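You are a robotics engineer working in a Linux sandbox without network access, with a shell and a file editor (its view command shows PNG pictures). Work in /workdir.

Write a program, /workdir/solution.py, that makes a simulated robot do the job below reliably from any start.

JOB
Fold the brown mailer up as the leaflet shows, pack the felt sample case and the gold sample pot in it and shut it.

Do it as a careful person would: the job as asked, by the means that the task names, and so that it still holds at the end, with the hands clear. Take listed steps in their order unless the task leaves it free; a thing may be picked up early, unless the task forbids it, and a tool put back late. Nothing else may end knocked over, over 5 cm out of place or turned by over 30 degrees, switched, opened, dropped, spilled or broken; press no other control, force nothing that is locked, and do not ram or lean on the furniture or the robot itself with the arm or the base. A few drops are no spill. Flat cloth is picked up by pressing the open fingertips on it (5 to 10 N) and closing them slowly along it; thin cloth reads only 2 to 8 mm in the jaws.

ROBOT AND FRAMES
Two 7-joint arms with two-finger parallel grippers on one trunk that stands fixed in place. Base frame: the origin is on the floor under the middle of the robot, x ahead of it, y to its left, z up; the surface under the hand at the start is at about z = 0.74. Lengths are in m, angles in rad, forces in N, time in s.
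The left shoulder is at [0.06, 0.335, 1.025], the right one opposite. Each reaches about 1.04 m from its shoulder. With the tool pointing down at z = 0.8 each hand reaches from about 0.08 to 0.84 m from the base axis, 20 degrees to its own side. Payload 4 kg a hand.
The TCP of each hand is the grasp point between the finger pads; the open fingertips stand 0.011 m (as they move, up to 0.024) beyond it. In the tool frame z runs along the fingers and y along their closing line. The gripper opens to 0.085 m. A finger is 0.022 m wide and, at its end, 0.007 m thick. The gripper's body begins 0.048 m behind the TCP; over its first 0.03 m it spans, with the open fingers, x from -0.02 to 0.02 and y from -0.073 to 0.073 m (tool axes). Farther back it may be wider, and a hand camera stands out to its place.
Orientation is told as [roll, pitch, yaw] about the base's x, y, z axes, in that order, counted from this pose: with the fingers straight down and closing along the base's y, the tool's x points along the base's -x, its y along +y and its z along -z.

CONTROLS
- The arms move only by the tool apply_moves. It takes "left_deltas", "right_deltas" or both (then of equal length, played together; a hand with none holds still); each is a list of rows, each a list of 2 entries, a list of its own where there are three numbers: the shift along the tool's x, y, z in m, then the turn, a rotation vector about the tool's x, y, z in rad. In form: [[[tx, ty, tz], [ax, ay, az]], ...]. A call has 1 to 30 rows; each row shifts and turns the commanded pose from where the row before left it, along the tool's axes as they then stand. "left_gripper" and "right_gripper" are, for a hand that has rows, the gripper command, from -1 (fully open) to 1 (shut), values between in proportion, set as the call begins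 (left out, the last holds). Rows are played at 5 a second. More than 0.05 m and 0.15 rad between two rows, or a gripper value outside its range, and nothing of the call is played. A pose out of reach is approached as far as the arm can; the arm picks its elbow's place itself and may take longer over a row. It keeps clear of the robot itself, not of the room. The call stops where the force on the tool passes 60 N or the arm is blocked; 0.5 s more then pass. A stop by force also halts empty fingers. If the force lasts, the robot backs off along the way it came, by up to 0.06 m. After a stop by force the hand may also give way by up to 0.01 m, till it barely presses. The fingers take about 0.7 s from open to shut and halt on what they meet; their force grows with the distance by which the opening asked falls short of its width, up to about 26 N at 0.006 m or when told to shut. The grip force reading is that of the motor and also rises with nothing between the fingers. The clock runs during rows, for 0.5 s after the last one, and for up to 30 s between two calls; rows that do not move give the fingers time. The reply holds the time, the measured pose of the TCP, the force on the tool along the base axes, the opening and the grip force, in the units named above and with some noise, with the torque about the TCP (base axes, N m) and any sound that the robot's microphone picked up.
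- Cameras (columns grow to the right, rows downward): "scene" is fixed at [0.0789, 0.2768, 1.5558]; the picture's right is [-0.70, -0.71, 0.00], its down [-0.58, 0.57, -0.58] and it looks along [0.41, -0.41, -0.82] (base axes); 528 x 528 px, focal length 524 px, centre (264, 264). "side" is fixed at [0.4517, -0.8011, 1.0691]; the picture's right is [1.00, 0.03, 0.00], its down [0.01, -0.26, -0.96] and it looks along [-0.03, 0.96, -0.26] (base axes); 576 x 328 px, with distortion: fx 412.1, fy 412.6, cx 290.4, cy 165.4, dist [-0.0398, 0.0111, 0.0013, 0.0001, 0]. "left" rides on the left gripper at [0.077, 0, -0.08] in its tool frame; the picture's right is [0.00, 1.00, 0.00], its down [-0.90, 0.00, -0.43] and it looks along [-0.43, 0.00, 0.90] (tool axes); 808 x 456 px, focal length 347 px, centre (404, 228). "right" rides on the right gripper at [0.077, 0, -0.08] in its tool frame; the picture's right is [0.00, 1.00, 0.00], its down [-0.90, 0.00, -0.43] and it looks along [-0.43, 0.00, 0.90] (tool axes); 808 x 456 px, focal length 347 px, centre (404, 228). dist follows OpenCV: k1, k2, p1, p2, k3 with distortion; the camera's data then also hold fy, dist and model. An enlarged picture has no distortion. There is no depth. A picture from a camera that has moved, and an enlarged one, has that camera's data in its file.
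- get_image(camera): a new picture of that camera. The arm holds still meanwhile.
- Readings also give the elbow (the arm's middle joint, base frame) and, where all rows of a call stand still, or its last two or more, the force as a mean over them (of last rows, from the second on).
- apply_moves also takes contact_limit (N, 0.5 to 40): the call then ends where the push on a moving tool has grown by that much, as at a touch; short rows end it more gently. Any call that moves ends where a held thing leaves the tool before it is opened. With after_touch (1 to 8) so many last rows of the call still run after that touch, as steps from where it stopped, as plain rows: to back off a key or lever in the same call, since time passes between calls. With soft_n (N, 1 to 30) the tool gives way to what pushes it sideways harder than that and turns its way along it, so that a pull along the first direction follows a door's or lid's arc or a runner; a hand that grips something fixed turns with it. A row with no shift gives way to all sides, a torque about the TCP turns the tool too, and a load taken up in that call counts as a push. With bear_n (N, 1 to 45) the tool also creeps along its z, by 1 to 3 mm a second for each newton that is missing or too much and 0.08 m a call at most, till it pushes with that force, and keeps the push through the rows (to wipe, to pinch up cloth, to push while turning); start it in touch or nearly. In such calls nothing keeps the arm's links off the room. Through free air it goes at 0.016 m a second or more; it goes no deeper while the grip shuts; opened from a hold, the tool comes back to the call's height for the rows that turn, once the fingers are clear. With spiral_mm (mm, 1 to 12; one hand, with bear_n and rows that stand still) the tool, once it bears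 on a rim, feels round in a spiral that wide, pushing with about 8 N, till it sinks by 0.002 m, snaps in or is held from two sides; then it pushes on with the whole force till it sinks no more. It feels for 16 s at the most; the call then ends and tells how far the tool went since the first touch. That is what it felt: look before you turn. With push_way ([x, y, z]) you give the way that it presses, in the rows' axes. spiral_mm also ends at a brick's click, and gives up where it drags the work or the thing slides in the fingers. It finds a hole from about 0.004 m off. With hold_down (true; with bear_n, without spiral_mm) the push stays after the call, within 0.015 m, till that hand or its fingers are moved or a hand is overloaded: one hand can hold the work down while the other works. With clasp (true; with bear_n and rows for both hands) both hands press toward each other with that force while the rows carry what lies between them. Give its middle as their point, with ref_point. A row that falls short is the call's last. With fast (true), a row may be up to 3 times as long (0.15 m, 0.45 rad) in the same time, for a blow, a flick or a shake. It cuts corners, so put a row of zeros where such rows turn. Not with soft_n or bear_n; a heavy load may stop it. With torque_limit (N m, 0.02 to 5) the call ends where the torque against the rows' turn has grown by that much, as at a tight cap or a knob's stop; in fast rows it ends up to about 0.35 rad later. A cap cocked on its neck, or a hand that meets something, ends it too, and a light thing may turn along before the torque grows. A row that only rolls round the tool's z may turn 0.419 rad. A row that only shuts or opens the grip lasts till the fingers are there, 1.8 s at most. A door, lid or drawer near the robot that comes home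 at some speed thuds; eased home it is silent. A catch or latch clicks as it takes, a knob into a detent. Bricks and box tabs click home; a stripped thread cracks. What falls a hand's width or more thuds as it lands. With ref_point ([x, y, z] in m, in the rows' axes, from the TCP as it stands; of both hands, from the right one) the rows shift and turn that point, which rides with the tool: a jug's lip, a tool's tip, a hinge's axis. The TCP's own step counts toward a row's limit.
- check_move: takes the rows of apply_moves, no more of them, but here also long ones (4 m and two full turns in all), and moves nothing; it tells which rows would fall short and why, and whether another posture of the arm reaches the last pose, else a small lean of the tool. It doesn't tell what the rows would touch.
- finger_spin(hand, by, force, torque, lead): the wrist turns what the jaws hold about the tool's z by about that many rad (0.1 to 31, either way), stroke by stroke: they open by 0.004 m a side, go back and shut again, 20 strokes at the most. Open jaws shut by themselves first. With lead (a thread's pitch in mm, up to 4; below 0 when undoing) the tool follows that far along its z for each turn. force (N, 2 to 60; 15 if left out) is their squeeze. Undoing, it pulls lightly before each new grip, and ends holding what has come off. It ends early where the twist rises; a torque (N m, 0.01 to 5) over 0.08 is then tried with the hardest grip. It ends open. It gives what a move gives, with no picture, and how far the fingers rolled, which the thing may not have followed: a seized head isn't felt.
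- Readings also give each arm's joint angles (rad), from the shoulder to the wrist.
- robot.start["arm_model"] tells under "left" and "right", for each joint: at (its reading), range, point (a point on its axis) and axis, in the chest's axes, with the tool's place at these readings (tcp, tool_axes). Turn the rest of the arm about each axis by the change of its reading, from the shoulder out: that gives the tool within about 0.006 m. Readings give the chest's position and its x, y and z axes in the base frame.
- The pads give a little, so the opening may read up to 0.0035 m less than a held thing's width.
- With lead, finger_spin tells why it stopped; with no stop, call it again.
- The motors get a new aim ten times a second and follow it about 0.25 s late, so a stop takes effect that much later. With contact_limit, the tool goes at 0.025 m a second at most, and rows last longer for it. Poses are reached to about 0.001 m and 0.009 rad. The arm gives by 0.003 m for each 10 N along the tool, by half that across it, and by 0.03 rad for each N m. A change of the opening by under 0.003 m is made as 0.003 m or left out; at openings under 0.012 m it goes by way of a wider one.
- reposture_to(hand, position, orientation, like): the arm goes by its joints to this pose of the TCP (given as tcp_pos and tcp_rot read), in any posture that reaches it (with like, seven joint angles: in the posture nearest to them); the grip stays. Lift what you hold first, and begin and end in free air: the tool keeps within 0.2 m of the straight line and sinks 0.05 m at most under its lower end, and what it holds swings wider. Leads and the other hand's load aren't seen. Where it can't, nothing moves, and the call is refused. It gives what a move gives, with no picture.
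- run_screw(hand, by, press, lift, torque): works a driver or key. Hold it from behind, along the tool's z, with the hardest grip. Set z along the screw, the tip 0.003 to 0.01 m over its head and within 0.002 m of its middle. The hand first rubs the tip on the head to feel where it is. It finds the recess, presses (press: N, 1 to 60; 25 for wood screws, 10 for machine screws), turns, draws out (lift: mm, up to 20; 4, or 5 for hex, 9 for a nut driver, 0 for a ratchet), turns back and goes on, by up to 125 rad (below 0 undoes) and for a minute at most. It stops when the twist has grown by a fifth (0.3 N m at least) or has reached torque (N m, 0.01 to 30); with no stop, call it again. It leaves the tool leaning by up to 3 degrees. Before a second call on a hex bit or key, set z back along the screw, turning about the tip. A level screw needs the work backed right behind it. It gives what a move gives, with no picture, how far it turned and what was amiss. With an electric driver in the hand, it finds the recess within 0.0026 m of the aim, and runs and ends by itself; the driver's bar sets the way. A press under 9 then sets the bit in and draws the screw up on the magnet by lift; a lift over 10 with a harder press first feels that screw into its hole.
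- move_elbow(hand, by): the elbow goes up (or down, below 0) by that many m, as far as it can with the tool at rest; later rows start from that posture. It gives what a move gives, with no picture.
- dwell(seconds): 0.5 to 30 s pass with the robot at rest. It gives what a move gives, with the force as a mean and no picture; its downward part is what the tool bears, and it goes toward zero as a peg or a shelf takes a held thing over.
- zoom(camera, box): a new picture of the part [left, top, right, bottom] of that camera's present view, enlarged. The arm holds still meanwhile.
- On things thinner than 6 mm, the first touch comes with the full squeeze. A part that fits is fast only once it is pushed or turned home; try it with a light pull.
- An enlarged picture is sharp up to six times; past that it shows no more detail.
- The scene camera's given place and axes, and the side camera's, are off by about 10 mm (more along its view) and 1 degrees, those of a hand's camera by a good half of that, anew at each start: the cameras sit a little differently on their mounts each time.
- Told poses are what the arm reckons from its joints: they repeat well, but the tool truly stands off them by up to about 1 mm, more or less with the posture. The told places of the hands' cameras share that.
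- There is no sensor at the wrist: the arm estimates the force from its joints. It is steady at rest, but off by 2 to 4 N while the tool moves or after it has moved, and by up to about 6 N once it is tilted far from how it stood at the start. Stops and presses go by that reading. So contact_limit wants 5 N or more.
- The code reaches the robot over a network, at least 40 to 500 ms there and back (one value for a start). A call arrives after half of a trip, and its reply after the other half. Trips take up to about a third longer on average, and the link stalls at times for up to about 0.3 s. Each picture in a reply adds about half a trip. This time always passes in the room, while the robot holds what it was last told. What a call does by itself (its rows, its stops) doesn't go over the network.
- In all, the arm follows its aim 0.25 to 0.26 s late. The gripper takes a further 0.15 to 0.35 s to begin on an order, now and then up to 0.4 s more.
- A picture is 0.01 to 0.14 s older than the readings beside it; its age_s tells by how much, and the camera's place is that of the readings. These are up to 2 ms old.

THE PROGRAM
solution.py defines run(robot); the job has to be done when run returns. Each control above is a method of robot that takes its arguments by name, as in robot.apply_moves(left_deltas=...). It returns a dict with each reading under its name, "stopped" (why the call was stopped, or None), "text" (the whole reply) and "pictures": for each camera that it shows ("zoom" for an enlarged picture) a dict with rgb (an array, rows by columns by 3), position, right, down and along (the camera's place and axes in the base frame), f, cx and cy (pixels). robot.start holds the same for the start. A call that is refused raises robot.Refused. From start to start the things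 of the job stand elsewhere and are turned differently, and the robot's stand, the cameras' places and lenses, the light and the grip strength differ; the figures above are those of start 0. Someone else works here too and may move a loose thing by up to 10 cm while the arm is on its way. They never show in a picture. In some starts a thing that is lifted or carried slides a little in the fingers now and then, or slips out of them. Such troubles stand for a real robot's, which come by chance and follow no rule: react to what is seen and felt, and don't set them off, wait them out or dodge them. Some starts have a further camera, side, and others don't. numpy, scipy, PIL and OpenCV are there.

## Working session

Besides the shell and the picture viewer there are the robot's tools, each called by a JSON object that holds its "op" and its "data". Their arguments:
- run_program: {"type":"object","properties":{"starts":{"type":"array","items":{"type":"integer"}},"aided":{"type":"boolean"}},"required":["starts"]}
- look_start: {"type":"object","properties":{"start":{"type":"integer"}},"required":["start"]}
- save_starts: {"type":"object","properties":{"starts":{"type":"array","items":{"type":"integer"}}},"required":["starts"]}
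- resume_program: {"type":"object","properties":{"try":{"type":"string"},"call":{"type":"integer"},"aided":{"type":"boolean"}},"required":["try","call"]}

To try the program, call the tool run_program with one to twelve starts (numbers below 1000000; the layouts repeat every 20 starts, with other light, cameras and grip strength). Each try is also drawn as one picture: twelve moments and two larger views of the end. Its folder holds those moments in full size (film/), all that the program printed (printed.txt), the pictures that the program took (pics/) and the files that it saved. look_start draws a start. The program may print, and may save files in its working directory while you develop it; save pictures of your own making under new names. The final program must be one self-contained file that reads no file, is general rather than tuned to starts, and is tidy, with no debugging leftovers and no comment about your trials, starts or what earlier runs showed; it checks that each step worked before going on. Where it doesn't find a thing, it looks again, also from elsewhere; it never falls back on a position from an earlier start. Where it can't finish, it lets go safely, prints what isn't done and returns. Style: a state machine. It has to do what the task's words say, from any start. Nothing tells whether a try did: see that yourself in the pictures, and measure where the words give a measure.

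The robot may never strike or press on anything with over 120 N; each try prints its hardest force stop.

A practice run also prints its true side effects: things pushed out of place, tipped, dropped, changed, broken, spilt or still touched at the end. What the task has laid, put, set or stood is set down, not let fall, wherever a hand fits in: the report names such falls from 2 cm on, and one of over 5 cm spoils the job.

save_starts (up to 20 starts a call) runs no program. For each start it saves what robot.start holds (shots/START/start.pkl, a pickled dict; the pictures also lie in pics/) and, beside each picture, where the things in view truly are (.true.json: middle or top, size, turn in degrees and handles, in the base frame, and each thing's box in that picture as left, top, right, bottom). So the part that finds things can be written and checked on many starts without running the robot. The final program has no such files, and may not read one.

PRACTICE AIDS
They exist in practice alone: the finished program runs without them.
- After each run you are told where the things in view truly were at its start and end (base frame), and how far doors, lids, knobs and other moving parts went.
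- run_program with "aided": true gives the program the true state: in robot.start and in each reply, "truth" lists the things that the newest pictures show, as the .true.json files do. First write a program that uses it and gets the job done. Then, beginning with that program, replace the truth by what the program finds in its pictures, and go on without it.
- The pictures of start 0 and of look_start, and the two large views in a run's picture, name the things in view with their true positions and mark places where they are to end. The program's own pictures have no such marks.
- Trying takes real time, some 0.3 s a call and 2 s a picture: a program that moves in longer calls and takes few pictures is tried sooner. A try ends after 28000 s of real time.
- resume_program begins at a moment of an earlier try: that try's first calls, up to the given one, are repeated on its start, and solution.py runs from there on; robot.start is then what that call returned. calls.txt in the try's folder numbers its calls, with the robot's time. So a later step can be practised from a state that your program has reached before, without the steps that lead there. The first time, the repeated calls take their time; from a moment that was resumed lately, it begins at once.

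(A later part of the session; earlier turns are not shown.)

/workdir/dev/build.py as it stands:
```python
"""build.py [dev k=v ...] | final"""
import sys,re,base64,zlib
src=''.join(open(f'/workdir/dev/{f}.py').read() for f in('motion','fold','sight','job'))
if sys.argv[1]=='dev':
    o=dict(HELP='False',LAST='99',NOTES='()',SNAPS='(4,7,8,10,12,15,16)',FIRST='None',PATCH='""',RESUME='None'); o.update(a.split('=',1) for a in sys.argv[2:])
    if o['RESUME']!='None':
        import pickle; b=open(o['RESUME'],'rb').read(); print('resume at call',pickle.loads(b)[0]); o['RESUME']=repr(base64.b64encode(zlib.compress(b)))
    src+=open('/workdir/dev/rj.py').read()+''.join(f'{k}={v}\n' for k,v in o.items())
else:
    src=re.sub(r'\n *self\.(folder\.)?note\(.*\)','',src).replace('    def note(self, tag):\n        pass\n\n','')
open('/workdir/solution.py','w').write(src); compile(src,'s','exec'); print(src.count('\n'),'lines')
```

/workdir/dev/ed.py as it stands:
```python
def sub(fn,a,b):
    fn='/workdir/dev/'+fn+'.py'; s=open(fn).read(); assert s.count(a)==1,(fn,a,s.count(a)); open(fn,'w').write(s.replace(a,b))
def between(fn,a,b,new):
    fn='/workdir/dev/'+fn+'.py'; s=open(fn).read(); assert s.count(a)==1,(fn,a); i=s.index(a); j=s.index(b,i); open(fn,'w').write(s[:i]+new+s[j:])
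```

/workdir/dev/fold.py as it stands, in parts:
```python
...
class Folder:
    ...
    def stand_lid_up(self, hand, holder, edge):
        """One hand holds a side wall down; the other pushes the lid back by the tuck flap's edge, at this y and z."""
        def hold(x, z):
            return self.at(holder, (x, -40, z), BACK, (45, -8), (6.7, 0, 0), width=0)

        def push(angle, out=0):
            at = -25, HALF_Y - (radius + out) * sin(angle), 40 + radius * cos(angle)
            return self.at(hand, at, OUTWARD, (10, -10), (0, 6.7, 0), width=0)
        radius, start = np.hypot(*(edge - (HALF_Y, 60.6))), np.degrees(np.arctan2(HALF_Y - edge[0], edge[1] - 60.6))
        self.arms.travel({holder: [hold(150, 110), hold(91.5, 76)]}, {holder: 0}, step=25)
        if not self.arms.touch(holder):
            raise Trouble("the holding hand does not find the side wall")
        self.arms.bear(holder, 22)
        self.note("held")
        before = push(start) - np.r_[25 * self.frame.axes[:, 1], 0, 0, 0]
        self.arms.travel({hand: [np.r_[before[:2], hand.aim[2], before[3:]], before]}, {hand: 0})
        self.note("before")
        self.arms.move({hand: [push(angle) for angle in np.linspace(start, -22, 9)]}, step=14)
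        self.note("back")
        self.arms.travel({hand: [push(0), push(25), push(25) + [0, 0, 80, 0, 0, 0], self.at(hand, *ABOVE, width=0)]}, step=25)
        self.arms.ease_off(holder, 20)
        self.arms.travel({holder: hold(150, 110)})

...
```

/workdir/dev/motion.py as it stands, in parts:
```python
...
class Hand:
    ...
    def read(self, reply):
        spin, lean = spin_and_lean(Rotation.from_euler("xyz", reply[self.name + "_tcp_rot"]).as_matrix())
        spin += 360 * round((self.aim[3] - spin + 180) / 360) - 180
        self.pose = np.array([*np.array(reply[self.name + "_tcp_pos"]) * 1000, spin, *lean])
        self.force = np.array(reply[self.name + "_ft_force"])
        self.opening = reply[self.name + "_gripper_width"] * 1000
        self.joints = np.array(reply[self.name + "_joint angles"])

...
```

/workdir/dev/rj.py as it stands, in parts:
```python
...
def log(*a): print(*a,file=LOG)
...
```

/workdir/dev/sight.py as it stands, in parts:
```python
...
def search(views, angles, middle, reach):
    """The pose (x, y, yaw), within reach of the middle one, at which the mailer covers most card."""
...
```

```bash
cd /workdir; cat runs/040_start120/log.txt | bash /tmp/lg | head -100
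```

```text
13 d the lid up #441 t746 [460 -56] -87.0 0 lid-7 tuck44 rwing91 lwing91 L[0,-1,2]w85 R[1,1,-1]w85 E270 q6 [1.2 1.3]
    see #443 True 1 [1.7 0.9 0.3] n347 e0.9 b0.004 d0.2 1.3s rwing(77,91)
    see #445 True 1 [1.8 0.9 0.3] n353 e0.9 b0.004 d0.2 1.4s rwing(77,91)
14 the wings in #445 t746 [460 -56] -87.0 0 lid-7 tuck44 rwing91 lwing91 L[0,-1,2]w85 R[1,1,-1]w85 E0 q6 [9 9]
15 he tuck flap #447 t746 [460 -56] -87.0 0 lid-7 tuck44 rwing91 lwing91 L[0,-1,2]w85 R[1,1,-1]w85 E0 q6 [9 9]
  # 455 move_e l E 344 [-0.   1.  -0.2  1.5 -0.7  0.9  0.3]
    see #457 True 1 [ 2.5  1.1 -0.8] n190 e0.7 b0.000 d0.3 0.7s
  closing  #459 t778 [463 -55] -88.0 0 lid52 tuck79 rwing91 lwing91 L[4,0,3]w0 R[-2,1,3]w63 E363 q6 [0.3 1. ]
  bent     #461 t778 [463 -55] -88.0 0 lid52 tuck79 rwing91 lwing91 L[4,0,3]w0 R[-2,1,3]w63 E0 q6 [9 9]
  closing  #462 t781 [463 -55] -87.0 0 lid75 tuck71 rwing91 lwing91 L[5,1,3]w0 R[-2,1,1]w63 E344 q6 [0.8 0.5]
  pressed  #465 t784 [462 -55] -87.0 0 lid86 tuck46 rwing91 lwing91 L[2,1,3]w0 R[3,1,8]w86 E344 q6 [0.8 0.5]
    see #474 True 1 [1.4 1.2 0.1] n369 e0.8 b0.007 d0.2 1.4s rwing(71,91)
TROUBLE the lid did not stay shut
trouble    #475 t799 [462 -55] -88.0 0 lid49 tuck47 rwing91 lwing91 L[1,0,1]w85 R[1,1,-2]w85 E344 q6 [0.8 0.5]
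    q [ 0.5  0.3  0.4  1.7 -0.4  1.2 -1.7] [ 0.5  0.3  0.6  1.7 -0.5  1.3 -1.2]
    see #481 True 1 [1.6 0.9 0.1] n374 e0.9 b0.005 d0.2 1.4s rwing(70,91)
  held     #487 t820 [462 -55] -88.0 0 lid49 tuck47 rwing92 lwing91 L[1,1,1]w85 R[1,0,21]w0 E275 q6 [1.2 0.5]
  before   #489 t823 [462 -55] -88.0 0 lid49 tuck47 rwing92 lwing91 L[0,-1,2]w0 R[0,0,22]w0 E142 q6 [0.5 0.9]
  back     #493 t831 [462 -55] -88.0 0 lid-32 tuck30 rwing91 lwing91 L[-2,0,2]w0 R[1,0,22]w0 E163 q6 [0.8 0.9]
13 d the lid up #502 t846 [462 -56] -88.0 0 lid-5 tuck36 rwing91 lwing91 L[1,-1,2]w85 R[1,1,-1]w85 E284 q6 [1.1 0.9]
    see #504 True 1 [2.  0.7 0.2] n354 e0.9 b0.007 d0.2 1.6s rwing(78,91)
    see #506 True 1 [2.2 0.6 0.2] n363 e0.9 b0.007 d0.2 1.3s rwing(78,91)
14 the wings in #506 t846 [462 -56] -88.0 0 lid-5 tuck36 rwing91 lwing91 L[1,-1,2]w85 R[1,1,-1]w85 E0 q6 [9 9]
    see #508 True 1 [2.1 0.7 0.2] n361 e0.9 b0.006 d0.2 1.5s
15 he tuck flap #508 t846 [462 -56] -88.0 0 lid-5 tuck36 rwing91 lwing91 L[1,-1,2]w85 R[1,1,-1]w85 E0 q6 [9 9]
  # 515 move_e l E 360 [-0.1  0.9 -0.3  1.4 -0.5  1.   0.2]
  # 517 move_e l E 288 [ 0.1  1.  -0.   1.5 -1.   1.   0.5]
    see #519 True 1 [ 2.8  0.6 -0.7] n186 e0.8 b0.001 d0.3 0.7s
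  closing  #521 t878 [468 -54] -88.0 1 lid60 tuck86 rwing91 lwing91 L[8,-2,1]w0 R[-8,1,5]w63 E378 q6 [0.3 1. ]
  bent     #524 t880 [468 -54] -88.0 2 lid61 tuck93 rwing91 lwing91 L[11,-2,2]w0 R[-10,1,6]w64 E281 q6 [1. 1.]
  closing  #525 t883 [471 -54] -87.0 0 lid79 tuck83 rwing91 lwing91 L[10,0,1]w0 R[-8,2,3]w63 E281 q6 [1.  0.6]
  pressed  #528 t886 [464 -55] -88.0 0 lid86 tuck49 rwing91 lwing91 L[2,0,2]w0 R[2,2,5]w85 E280 q6 [1.  0.5]
TROUBLE the lid did not stay shut
trouble    #537 t899 [463 -55] -88.0 0 lid48 tuck51 rwing91 lwing91 L[1,1,2]w85 R[0,2,-1]w85 E280 q6 [1.  0.5]
    q [ 0.8  0.3  0.7  1.7 -0.5  1.2 -1.5] [ 0.5  0.3  0.7  1.7 -0.5  1.3 -1.2]
  held     #548 t919 [463 -55] -88.0 0 lid48 tuck51 rwing92 lwing91 L[0,0,1]w85 R[0,-2,22]w0 E241 q6 [1.2 0.5]
  before   #550 t922 [463 -55] -88.0 0 lid48 tuck51 rwing92 lwing91 L[0,0,1]w0 R[1,-2,22]w0 E113 q6 [0.6 0.9]
  back     #553 t929 [463 -55] -88.0 0 lid-33 tuck33 rwing91 lwing91 L[-2,0,1]w0 R[1,-2,23]w0 E128 q6 [0.9 0.9]
13 d the lid up #561 t944 [463 -55] -88.0 0 lid-5 tuck40 rwing91 lwing91 L[0,0,2]w85 R[2,1,-2]w85 E255 q6 [1.2 0.9]
    see #563 True 2 [2.  0.7 0.4] n356 e0.8 b0.014 d0.2 2.4s rwing(77,91)
    see #565 True 2 [2.  0.8 0.4] n352 e0.9 b0.013 d0.2 2.4s rwing(77,91)
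14 the wings in #565 t944 [463 -55] -88.0 0 lid-5 tuck40 rwing91 lwing91 L[0,0,2]w85 R[2,1,-2]w85 E0 q6 [9 9]
    see #567 True 2 [2.  0.8 0.4] n347 e0.9 b0.013 d0.2 2.1s
15 he tuck flap #567 t944 [463 -55] -88.0 0 lid-5 tuck40 rwing91 lwing91 L[0,0,2]w85 R[2,1,-2]w85 E0 q6 [9 9]
    see #574 True 1 [ 2.5  0.9 -0.3] n183 e0.6 b0.000 d0.3 0.4s
  closing  #576 t974 [468 -54] -88.0 0 lid57 tuck96 rwing91 lwing91 L[8,1,2]w0 R[-8,0,4]w64 E328 q6 [0.3 1. ]
  bent     #582 t979 [469 -54] -88.0 1 lid58 tuck119 rwing91 lwing91 L[10,0,2]w0 R[-10,2,4]w64 E327 q6 [0.9 1. ]
  closing  #583 t982 [471 -55] -87.0 0 lid79 tuck113 rwing91 lwing91 L[11,0,3]w0 R[-7,3,1]w63 E328 q6 [0.9 0.6]
  pressed  #586 t985 [461 -54] -87.0 0 lid86 tuck93 rwing91 lwing91 L[4,0,2]w0 R[3,1,4]w85 E326 q6 [0.9 0.5]
    see #595 True 1 [1.2 1.  0.3] n480 e0.7 b0.000 d0.2 1.1s tuck(81,93)
  home     #598 t1006 [459 -54] -87.0 0 lid91 tuck88 rwing91 lwing91 L[0,0,0]w85 R[-1,1,4]w0 E329 q6 [0.9 0.5]
16 shut the lid #604 t1014 [459 -54] -87.0 0 lid91 tuck88 rwing91 lwing91 L[1,1,2]w85 R[0,1,-1]w85 E268 q6 [1.2 1. ]
```

View /workdir/runs/040_start120/sheet.jpg

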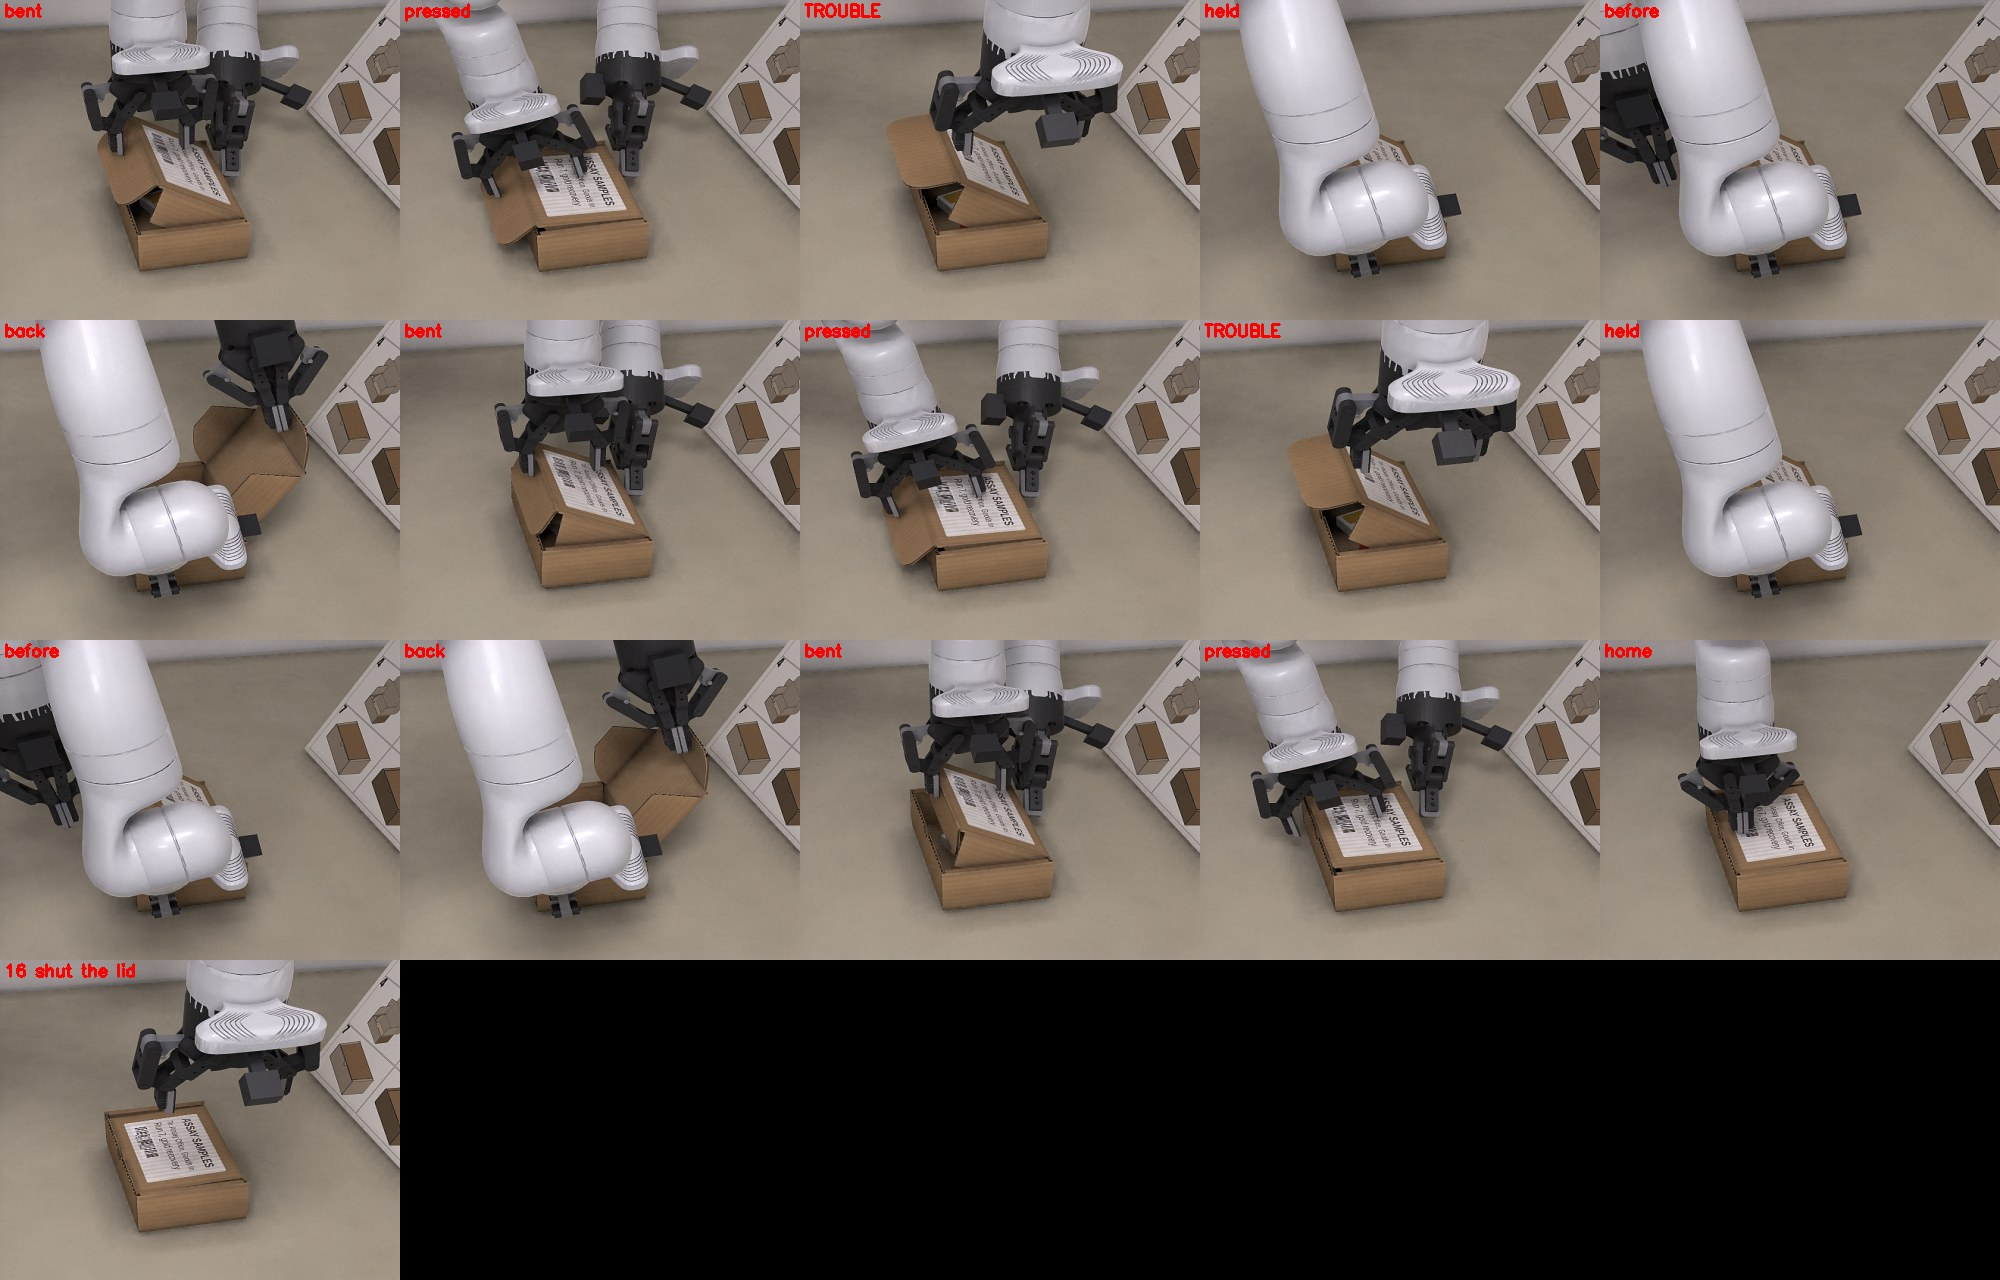

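```bash
cd /workdir; for r in runs/038_start*; do echo $r; grep -E "^ *(tuck|closing|bent|pressed|14 |15 )" $r/log.txt | bash /tmp/lg | sed -E 's/ [lr]wing[0-9]+//g; s/E[0-9]+ q6.*//' ; done; diff <(sed -n '/def shut_lid/,/def press_lid/p' dev/old/fold.py) <(sed -n '/def shut_lid/,/def stand_lid_up/p' dev/fold.py) | head -40
```

```text
runs/038_start120
  bent     #212 t348 [451 -61] -89.0 0 front84 back82 rfe71 rbe69 rout19 rtop74 rin8 lfe-40 lbe-34 L[-2,4,31]w0 R[-2,-6,5]w3 
  bent     #294 t499 [454 -56] -88.0 0 lfe75 lbe74 lout20 ltop70 lin12 L[-1,2,6]w4 R[-2,-1,32]w0 
  tuck     #428 t728 [461 -56] -87.0 0 back85 lid-24 tuck94 L[3,-1,3]w10 R[1,4,3]w3 
14 he tuck flap #438 t741 [460 -56] -87.0 0 lid-7 tuck44 L[0,-1,2]w30 R[0,1,-1]w40 
  closing  #451 t768 [465 -55] -88.0 0 lid52 tuck91 L[5,0,2]w0 R[-4,2,4]w63 
  bent     #454 t770 [466 -55] -88.0 0 lid51 tuck103 L[6,1,2]w0 R[-3,1,3]w62 
  closing  #455 t773 [467 -55] -87.0 0 lid61 tuck104 L[7,0,3]w0 R[-3,-2,12]w64 
  pressed  #457 t776 [461 -54] -87.0 0 lid85 tuck51 L[4,0,3]w0 R[3,2,6]w86 
15 shut the lid #471 t798 [458 -50] -86.0 0 L[1,0,1]w0 R[1,1,-1]w0 
runs/038_start123
  bent     #185 t288 [453 -61] -88.0 0 front83 back81 rfe74 rbe68 rout20 rtop75 rin7 lfe-41 lbe-30 L[-4,6,32]w0 R[0,-6,5]w3 
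  bent     #276 t448 [455 -57] -87.0 0 rtop78 rin101 lfe74 lbe73 lout19 ltop70 lin12 L[-1,4,4]w4 R[-1,-1,31]w0 
  tuck     #409 t658 [458 -58] -87.0 0 back84 lid-24 tuck94 rtop76 L[4,-2,-2]w10 R[-2,0,6]w3 
14 he tuck flap #418 t671 [457 -58] -87.0 0 lid-7 tuck45 rtop76 rin103 L[2,2,-1]w30 R[1,1,0]w40 
  closing  #429 t691 [461 -58] -88.0 0 lid53 tuck93 rtop76 L[4,0,0]w0 R[-4,1,4]w63 
  bent     #431 t693 [461 -57] -88.0 0 lid52 tuck103 rtop76 L[5,-1,1]w0 R[-6,-1,4]w63 
  closing  #432 t695 [462 -57] -88.0 0 lid73 tuck102 rtop76 L[5,-1,0]w0 R[-2,0,4]w63 
  pressed  #434 t698 [455 -56] -87.0 0 lid89 tuck91 L[3,-1,-2]w0 R[3,0,6]w85 
15 shut the lid #450 t718 [454 -57] -87.0 0 rtop76 rin103 L[1,1,-2]w0 R[0,1,0]w0 
runs/038_start125
  bent     #234 t370 [455 -60] -88.0 0 front82 back80 rfe70 rbe67 rout18 rtop70 rin13 lfe-42 lbe-34 L[-3,4,31]w0 R[0,-5,3]w4 
  bent     #323 t528 [457 -58] -88.0 0 rtop84 rin95 lfe73 lbe73 lout18 ltop72 lin10 L[-2,0,6]w4 R[-2,2,32]w0 
  tuck     #461 t744 [462 -60] -86.0 0 back84 lid-25 tuck94 rtop84 lin96 L[2,-1,4]w10 R[-2,0,3]w3 
14 he tuck flap #470 t756 [461 -60] -87.0 0 lid-8 tuck44 rtop84 rin95 ltop84 lin95 L[0,-1,2]w30 R[0,0,-1]w40 
  closing  #482 t779 [464 -58] -86.0 0 lid51 tuck100 rtop84 ltop84 lin95 L[1,-1,3]w0 R[-4,-1,5]w63 
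  bent     #483 t780 [465 -58] -86.0 0 lid51 tuck106 rtop84 ltop84 lin95 L[2,-1,3]w0 R[-5,0,5]w63 
  closing  #484 t783 [466 -59] -86.0 0 lid73 tuck102 rtop84 ltop84 lin95 L[2,-1,3]w0 R[-3,0,0]w62 
  pressed  #486 t786 [454 -57] -86.0 0 lid86 tuck93 rtop84 ltop84 lin95 L[-2,-2,2]w0 R[1,1,5]w85 
15 shut the lid #501 t805 [453 -58] -86.0 0 rtop84 rin95 ltop84 lin95 L[-1,-1,3]w0 R[-1,1,-1]w0 
runs/038_start135
  bent     #271 t454 [451 -59] -89.0 0 front84 back83 rfe71 rbe67 rout20 rtop76 rin6 lfe-41 lbe-31 L[-2,1,31]w0 R[-1,-3,6]w3 
  bent     #355 t605 [454 -54] -88.0 0 lfe75 lbe75 lout20 ltop67 lin14 L[0,5,7]w4 R[-1,0,32]w0 
  tuck     #491 t846 [458 -59] -88.0 0 back85 lid-24 tuck93 L[2,-2,3]w10 R[1,-1,8]w3 
14 he tuck flap #500 t859 [456 -59] -88.0 0 lid-7 tuck44 L[-2,0,2]w30 R[1,1,-1]w40 
  closing  #511 t882 [460 -58] -89.0 0 lid50 tuck96 L[2,0,2]w0 R[-3,0,6]w63 
  bent     #513 t884 [460 -56] -89.0 0 lid49 tuck107 L[2,1,4]w0 R[-4,-1,5]w63 
  closing  #514 t886 [460 -56] -89.0 0 lid60 tuck112 L[2,1,5]w0 R[0,0,7]w64 
  pressed  #516 t890 [453 -58] -89.0 0 lid87 tuck93 L[0,0,4]w0 R[3,0,4]w85 
15 shut the lid #532 t911 [452 -58] -89.0 0 L[-1,1,2]w0 R[1,1,0]w0 
runs/038_start136
  bent     #255 t429 [462 -57] -91.0 0 back85 rfe75 rbe68 rout19 rtop73 rin10 lfe-40 lbe-29 L[-5,3,33]w0 R[-1,-9,5]w4 
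  bent     #403 t683 [458 -84] -82.0 0 lfe76 lbe74 lout20 ltop66 lin16 L[-2,5,5]w4 R[-4,0,31]w0 
  tuck     #540 t926 [466 -89] -81.0 0 back85 lid-23 tuck93 L[2,0,2]w10 R[0,2,3]w3 
14 he tuck flap #550 t939 [464 -88] -82.0 0 lid-7 tuck44 L[0,1,1]w30 R[1,1,-4]w40 
  closing  #581 t998 [464 -53] -90.0 0 lid49 tuck98 L[2,2,0]w0 R[-4,0,4]w64 
  bent     #582 t999 [464 -53] -90.0 0 lid50 tuck104 L[3,1,1]w0 R[-5,-1,3]w64 
  closing  #583 t1002 [464 -53] -90.0 0 lid72 tuck103 L[4,2,0]w0 R[-3,0,0]w63 
  pressed  #585 t1005 [457 -53] -90.0 0 lid86 tuck93 L[0,1,1]w0 R[4,0,2]w85 
15 shut the lid #601 t1027 [456 -53] -90.0 0 L[1,1,2]w0 R[0,0,-2]w0 
runs/038_start137
  bent     #170 t269 [451 -60] -88.0 0 front84 back82 rfe70 rbe67 rout21 rtop64 rin16 lfe-40 lbe-32 L[-4,5,32]w0 R[1,-10,7]w4 
  bent     #259 t433 [455 -55] -88.0 0 lfe75 lbe74 lout20 ltop63 lin19 L[-2,4,6]w4 R[-2,-2,30]w0 
  tuck     #400 t658 [461 -61] -87.0 0 back84 lid-23 tuck93 rtop84 L[2,0,4]w10 R[-2,2,6]w3 
14 he tuck flap #409 t671 [460 -60] -88.0 0 lid-7 tuck43 rtop84 rin96 L[-2,2,1]w30 R[0,-1,-1]w40 
  closing  #420 t693 [462 -59] -88.0 0 lid52 tuck96 rtop84 L[2,4,-1]w0 R[-5,0,5]w64 
  bent     #422 t694 [463 -59] -88.0 0 lid50 tuck106 rtop84 L[2,4,-1]w0 R[-7,0,4]w64 
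  closing  #423 t697 [464 -59] -88.0 0 lid72 tuck105 rtop84 L[3,4,-1]w0 R[-4,0,3]w63 
  pressed  #425 t700 [457 -58] -88.0 0 lid87 tuck92 L[-1,4,-1]w0 R[2,-1,4]w85 
15 shut the lid #441 t721 [456 -58] -88.0 0 rtop84 rin96 L[0,1,-1]w0 R[-2,-1,0]w0 
1c1
<     def shut_lid(self, hand):
---
>     def shut_lid(self, hand, stop):
10c10
<         self.arms.move({hand: [front(*way) for way in ((88, 134), (76, 124), (57, 124), (45, 122), (33, 112), (25, 104))]}, step=8)
---
>         self.arms.move({hand: [front(*way) for way in ((88, 134), (76, 124), (57, 124), (45, 122), (33, 112), (25, TUCK_IN))]}, step=8)
12,13c12,14
<         stop = self.arms.other(hand)
<         self.arms.press_to(hand, front(25, 104) + (stop.pose - stop.aim) * [1, 1, 0, 0, 0, 0], 14)
---
>         backward = np.r_[self.frame.axes[:, 1], 0, 0, 0]
>         for _ in range(2):
>             self.arms.press_to(hand, front(25, TUCK_IN) + backward * (backward @ (stop.pose - self.stop_pose(stop))), 14)
15,16c16,17
<         more = hand.aim - front(25, 104)
<         self.arms.move({hand: [front(*way) + more for way in ((17, 104, -4), (9, 104, -8), (3, 105, -12))]}, step=6)
---
>         more = hand.aim - front(25, TUCK_IN)
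>         self.arms.move({hand: [front(angle, TUCK_IN + out, lean) + more for angle, out, lean in ((17, 0, -5), (9, 0, -9), (3, 3, -12))]}, step=6)
22c23
<         self.arms.travel({hand: rear(4, 130)})
---
>         self.arms.travel({hand: rear(4, 150)})
24c25
<     def press_lid(self, hand):
---
>     def stand_lid_up(self, hand, holder, edge):
```

```bash
cd /workdir; python - <<'E'
import sys; sys.path.insert(0,'dev')
from ed import *
sub('fold','np.linspace(start, -22, 9)','np.linspace(start, -16, 9)')
E
python dev/build.py dev 'SNAPS=(4,8,10,12,15,16)'
cat > /tmp/sm <<'E'
#!/bin/bash
# summary of a run's log: troubles, odd replies, big vision errors, key states
for r in "$@"; do echo "== $r"; python3 - $r/log.txt <<'P'
import sys,re
L=open(sys.argv[1]).read().split('\n'); E=0; out=[]
for l in L:
    m=re.search(r' E(\d+) q6',l)
    if m: E=max(E,int(m.group(1)))
    s=l.strip()
    if s.startswith('see'):
        m=re.match(r'see #\d+ (\w+) (\d) \[([^\]]*)\]',s); e=[abs(float(x)) for x in m.group(3).split()]
        off=[(k,int(a),int(b)) for k,a,b in re.findall(r'(\w+)\((-?\d+),(-?\d+)\)',s)]
        if m.group(1)=='False' or (max(e)<50 and max(e)>3.2) or any(abs(a-b)>27 for k,a,b in off): out.append(s)
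    elif s.startswith(('TROUBLE','trouble','HELPED')): out.append(s)
    elif s.startswith('#') and not re.search('move_e|repost|click|: row 1$',s): out.append(s)
    elif re.match(r'(8|10|14|15|16) |bent.*lid',s):
        keys={'8':'rtop|rin','10':'ltop|lin','14':'.wing','15':'lid|tuck','16':'lid|tuck|.top','bent':'lid|tuck'}[s.split()[0]]
        out.append('>'+s.split()[0]+':'+' '.join(re.findall(r'\b(?:%s)-?\d+'%keys,s))+(' '+' '.join(re.findall(r'#\d+ t\d+',s)) if s.startswith('16') else ''))
t=''
for o in out:
    o=re.sub(r' [lr](fe|be|out)(8[5-9]|9[0-4])| (back|front)(8[6-9]|9[01])|; the commanded.*| \(the readings.*|approached as far as the arm can: |\(1 is at the shoulder\)','',o)[:170]
    t+=(' '+o) if o[0]=='>' else '\n  '+o+'\n'
print(re.sub('\n+','\n',t).strip('\n'),'Emax',E)
P
done
E
chmod +x /tmp/sm; cp /tmp/sm dev/sm; cp /tmp/lg dev/lg; /tmp/sm runs/040_start120
```

```text
1681 lines
== runs/040_start120
 >14:rwing91 lwing91 >15:lid-7 tuck44 >bent:lid52 tuck79
  TROUBLE the lid did not stay shut
  trouble    #475 t799 [462 -55] -88.0 0 lid49 tuck47 rwing91 rtop88 rin91 lwing91 ltop90 lin89 L[1,0,1]w85 R[1,1,-2]w85 E344 q6 [0.8 0.5]
 >14:rwing91 lwing91 >15:lid-5 tuck36 >bent:lid61 tuck93
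  TROUBLE the lid did not stay shut
  trouble    #537 t899 [463 -55] -88.0 0 lid48 tuck51 rwing91 rtop93 rin87 lwing91 ltop90 lin89 L[1,1,2]w85 R[0,2,-1]w85 E280 q6 [1.  0.5]
 >14:rwing91 lwing91 >15:lid-5 tuck40 >bent:lid58 tuck119 >16:lid91 tuck88 rtop93 ltop90 #604 t1014 Emax 378
```

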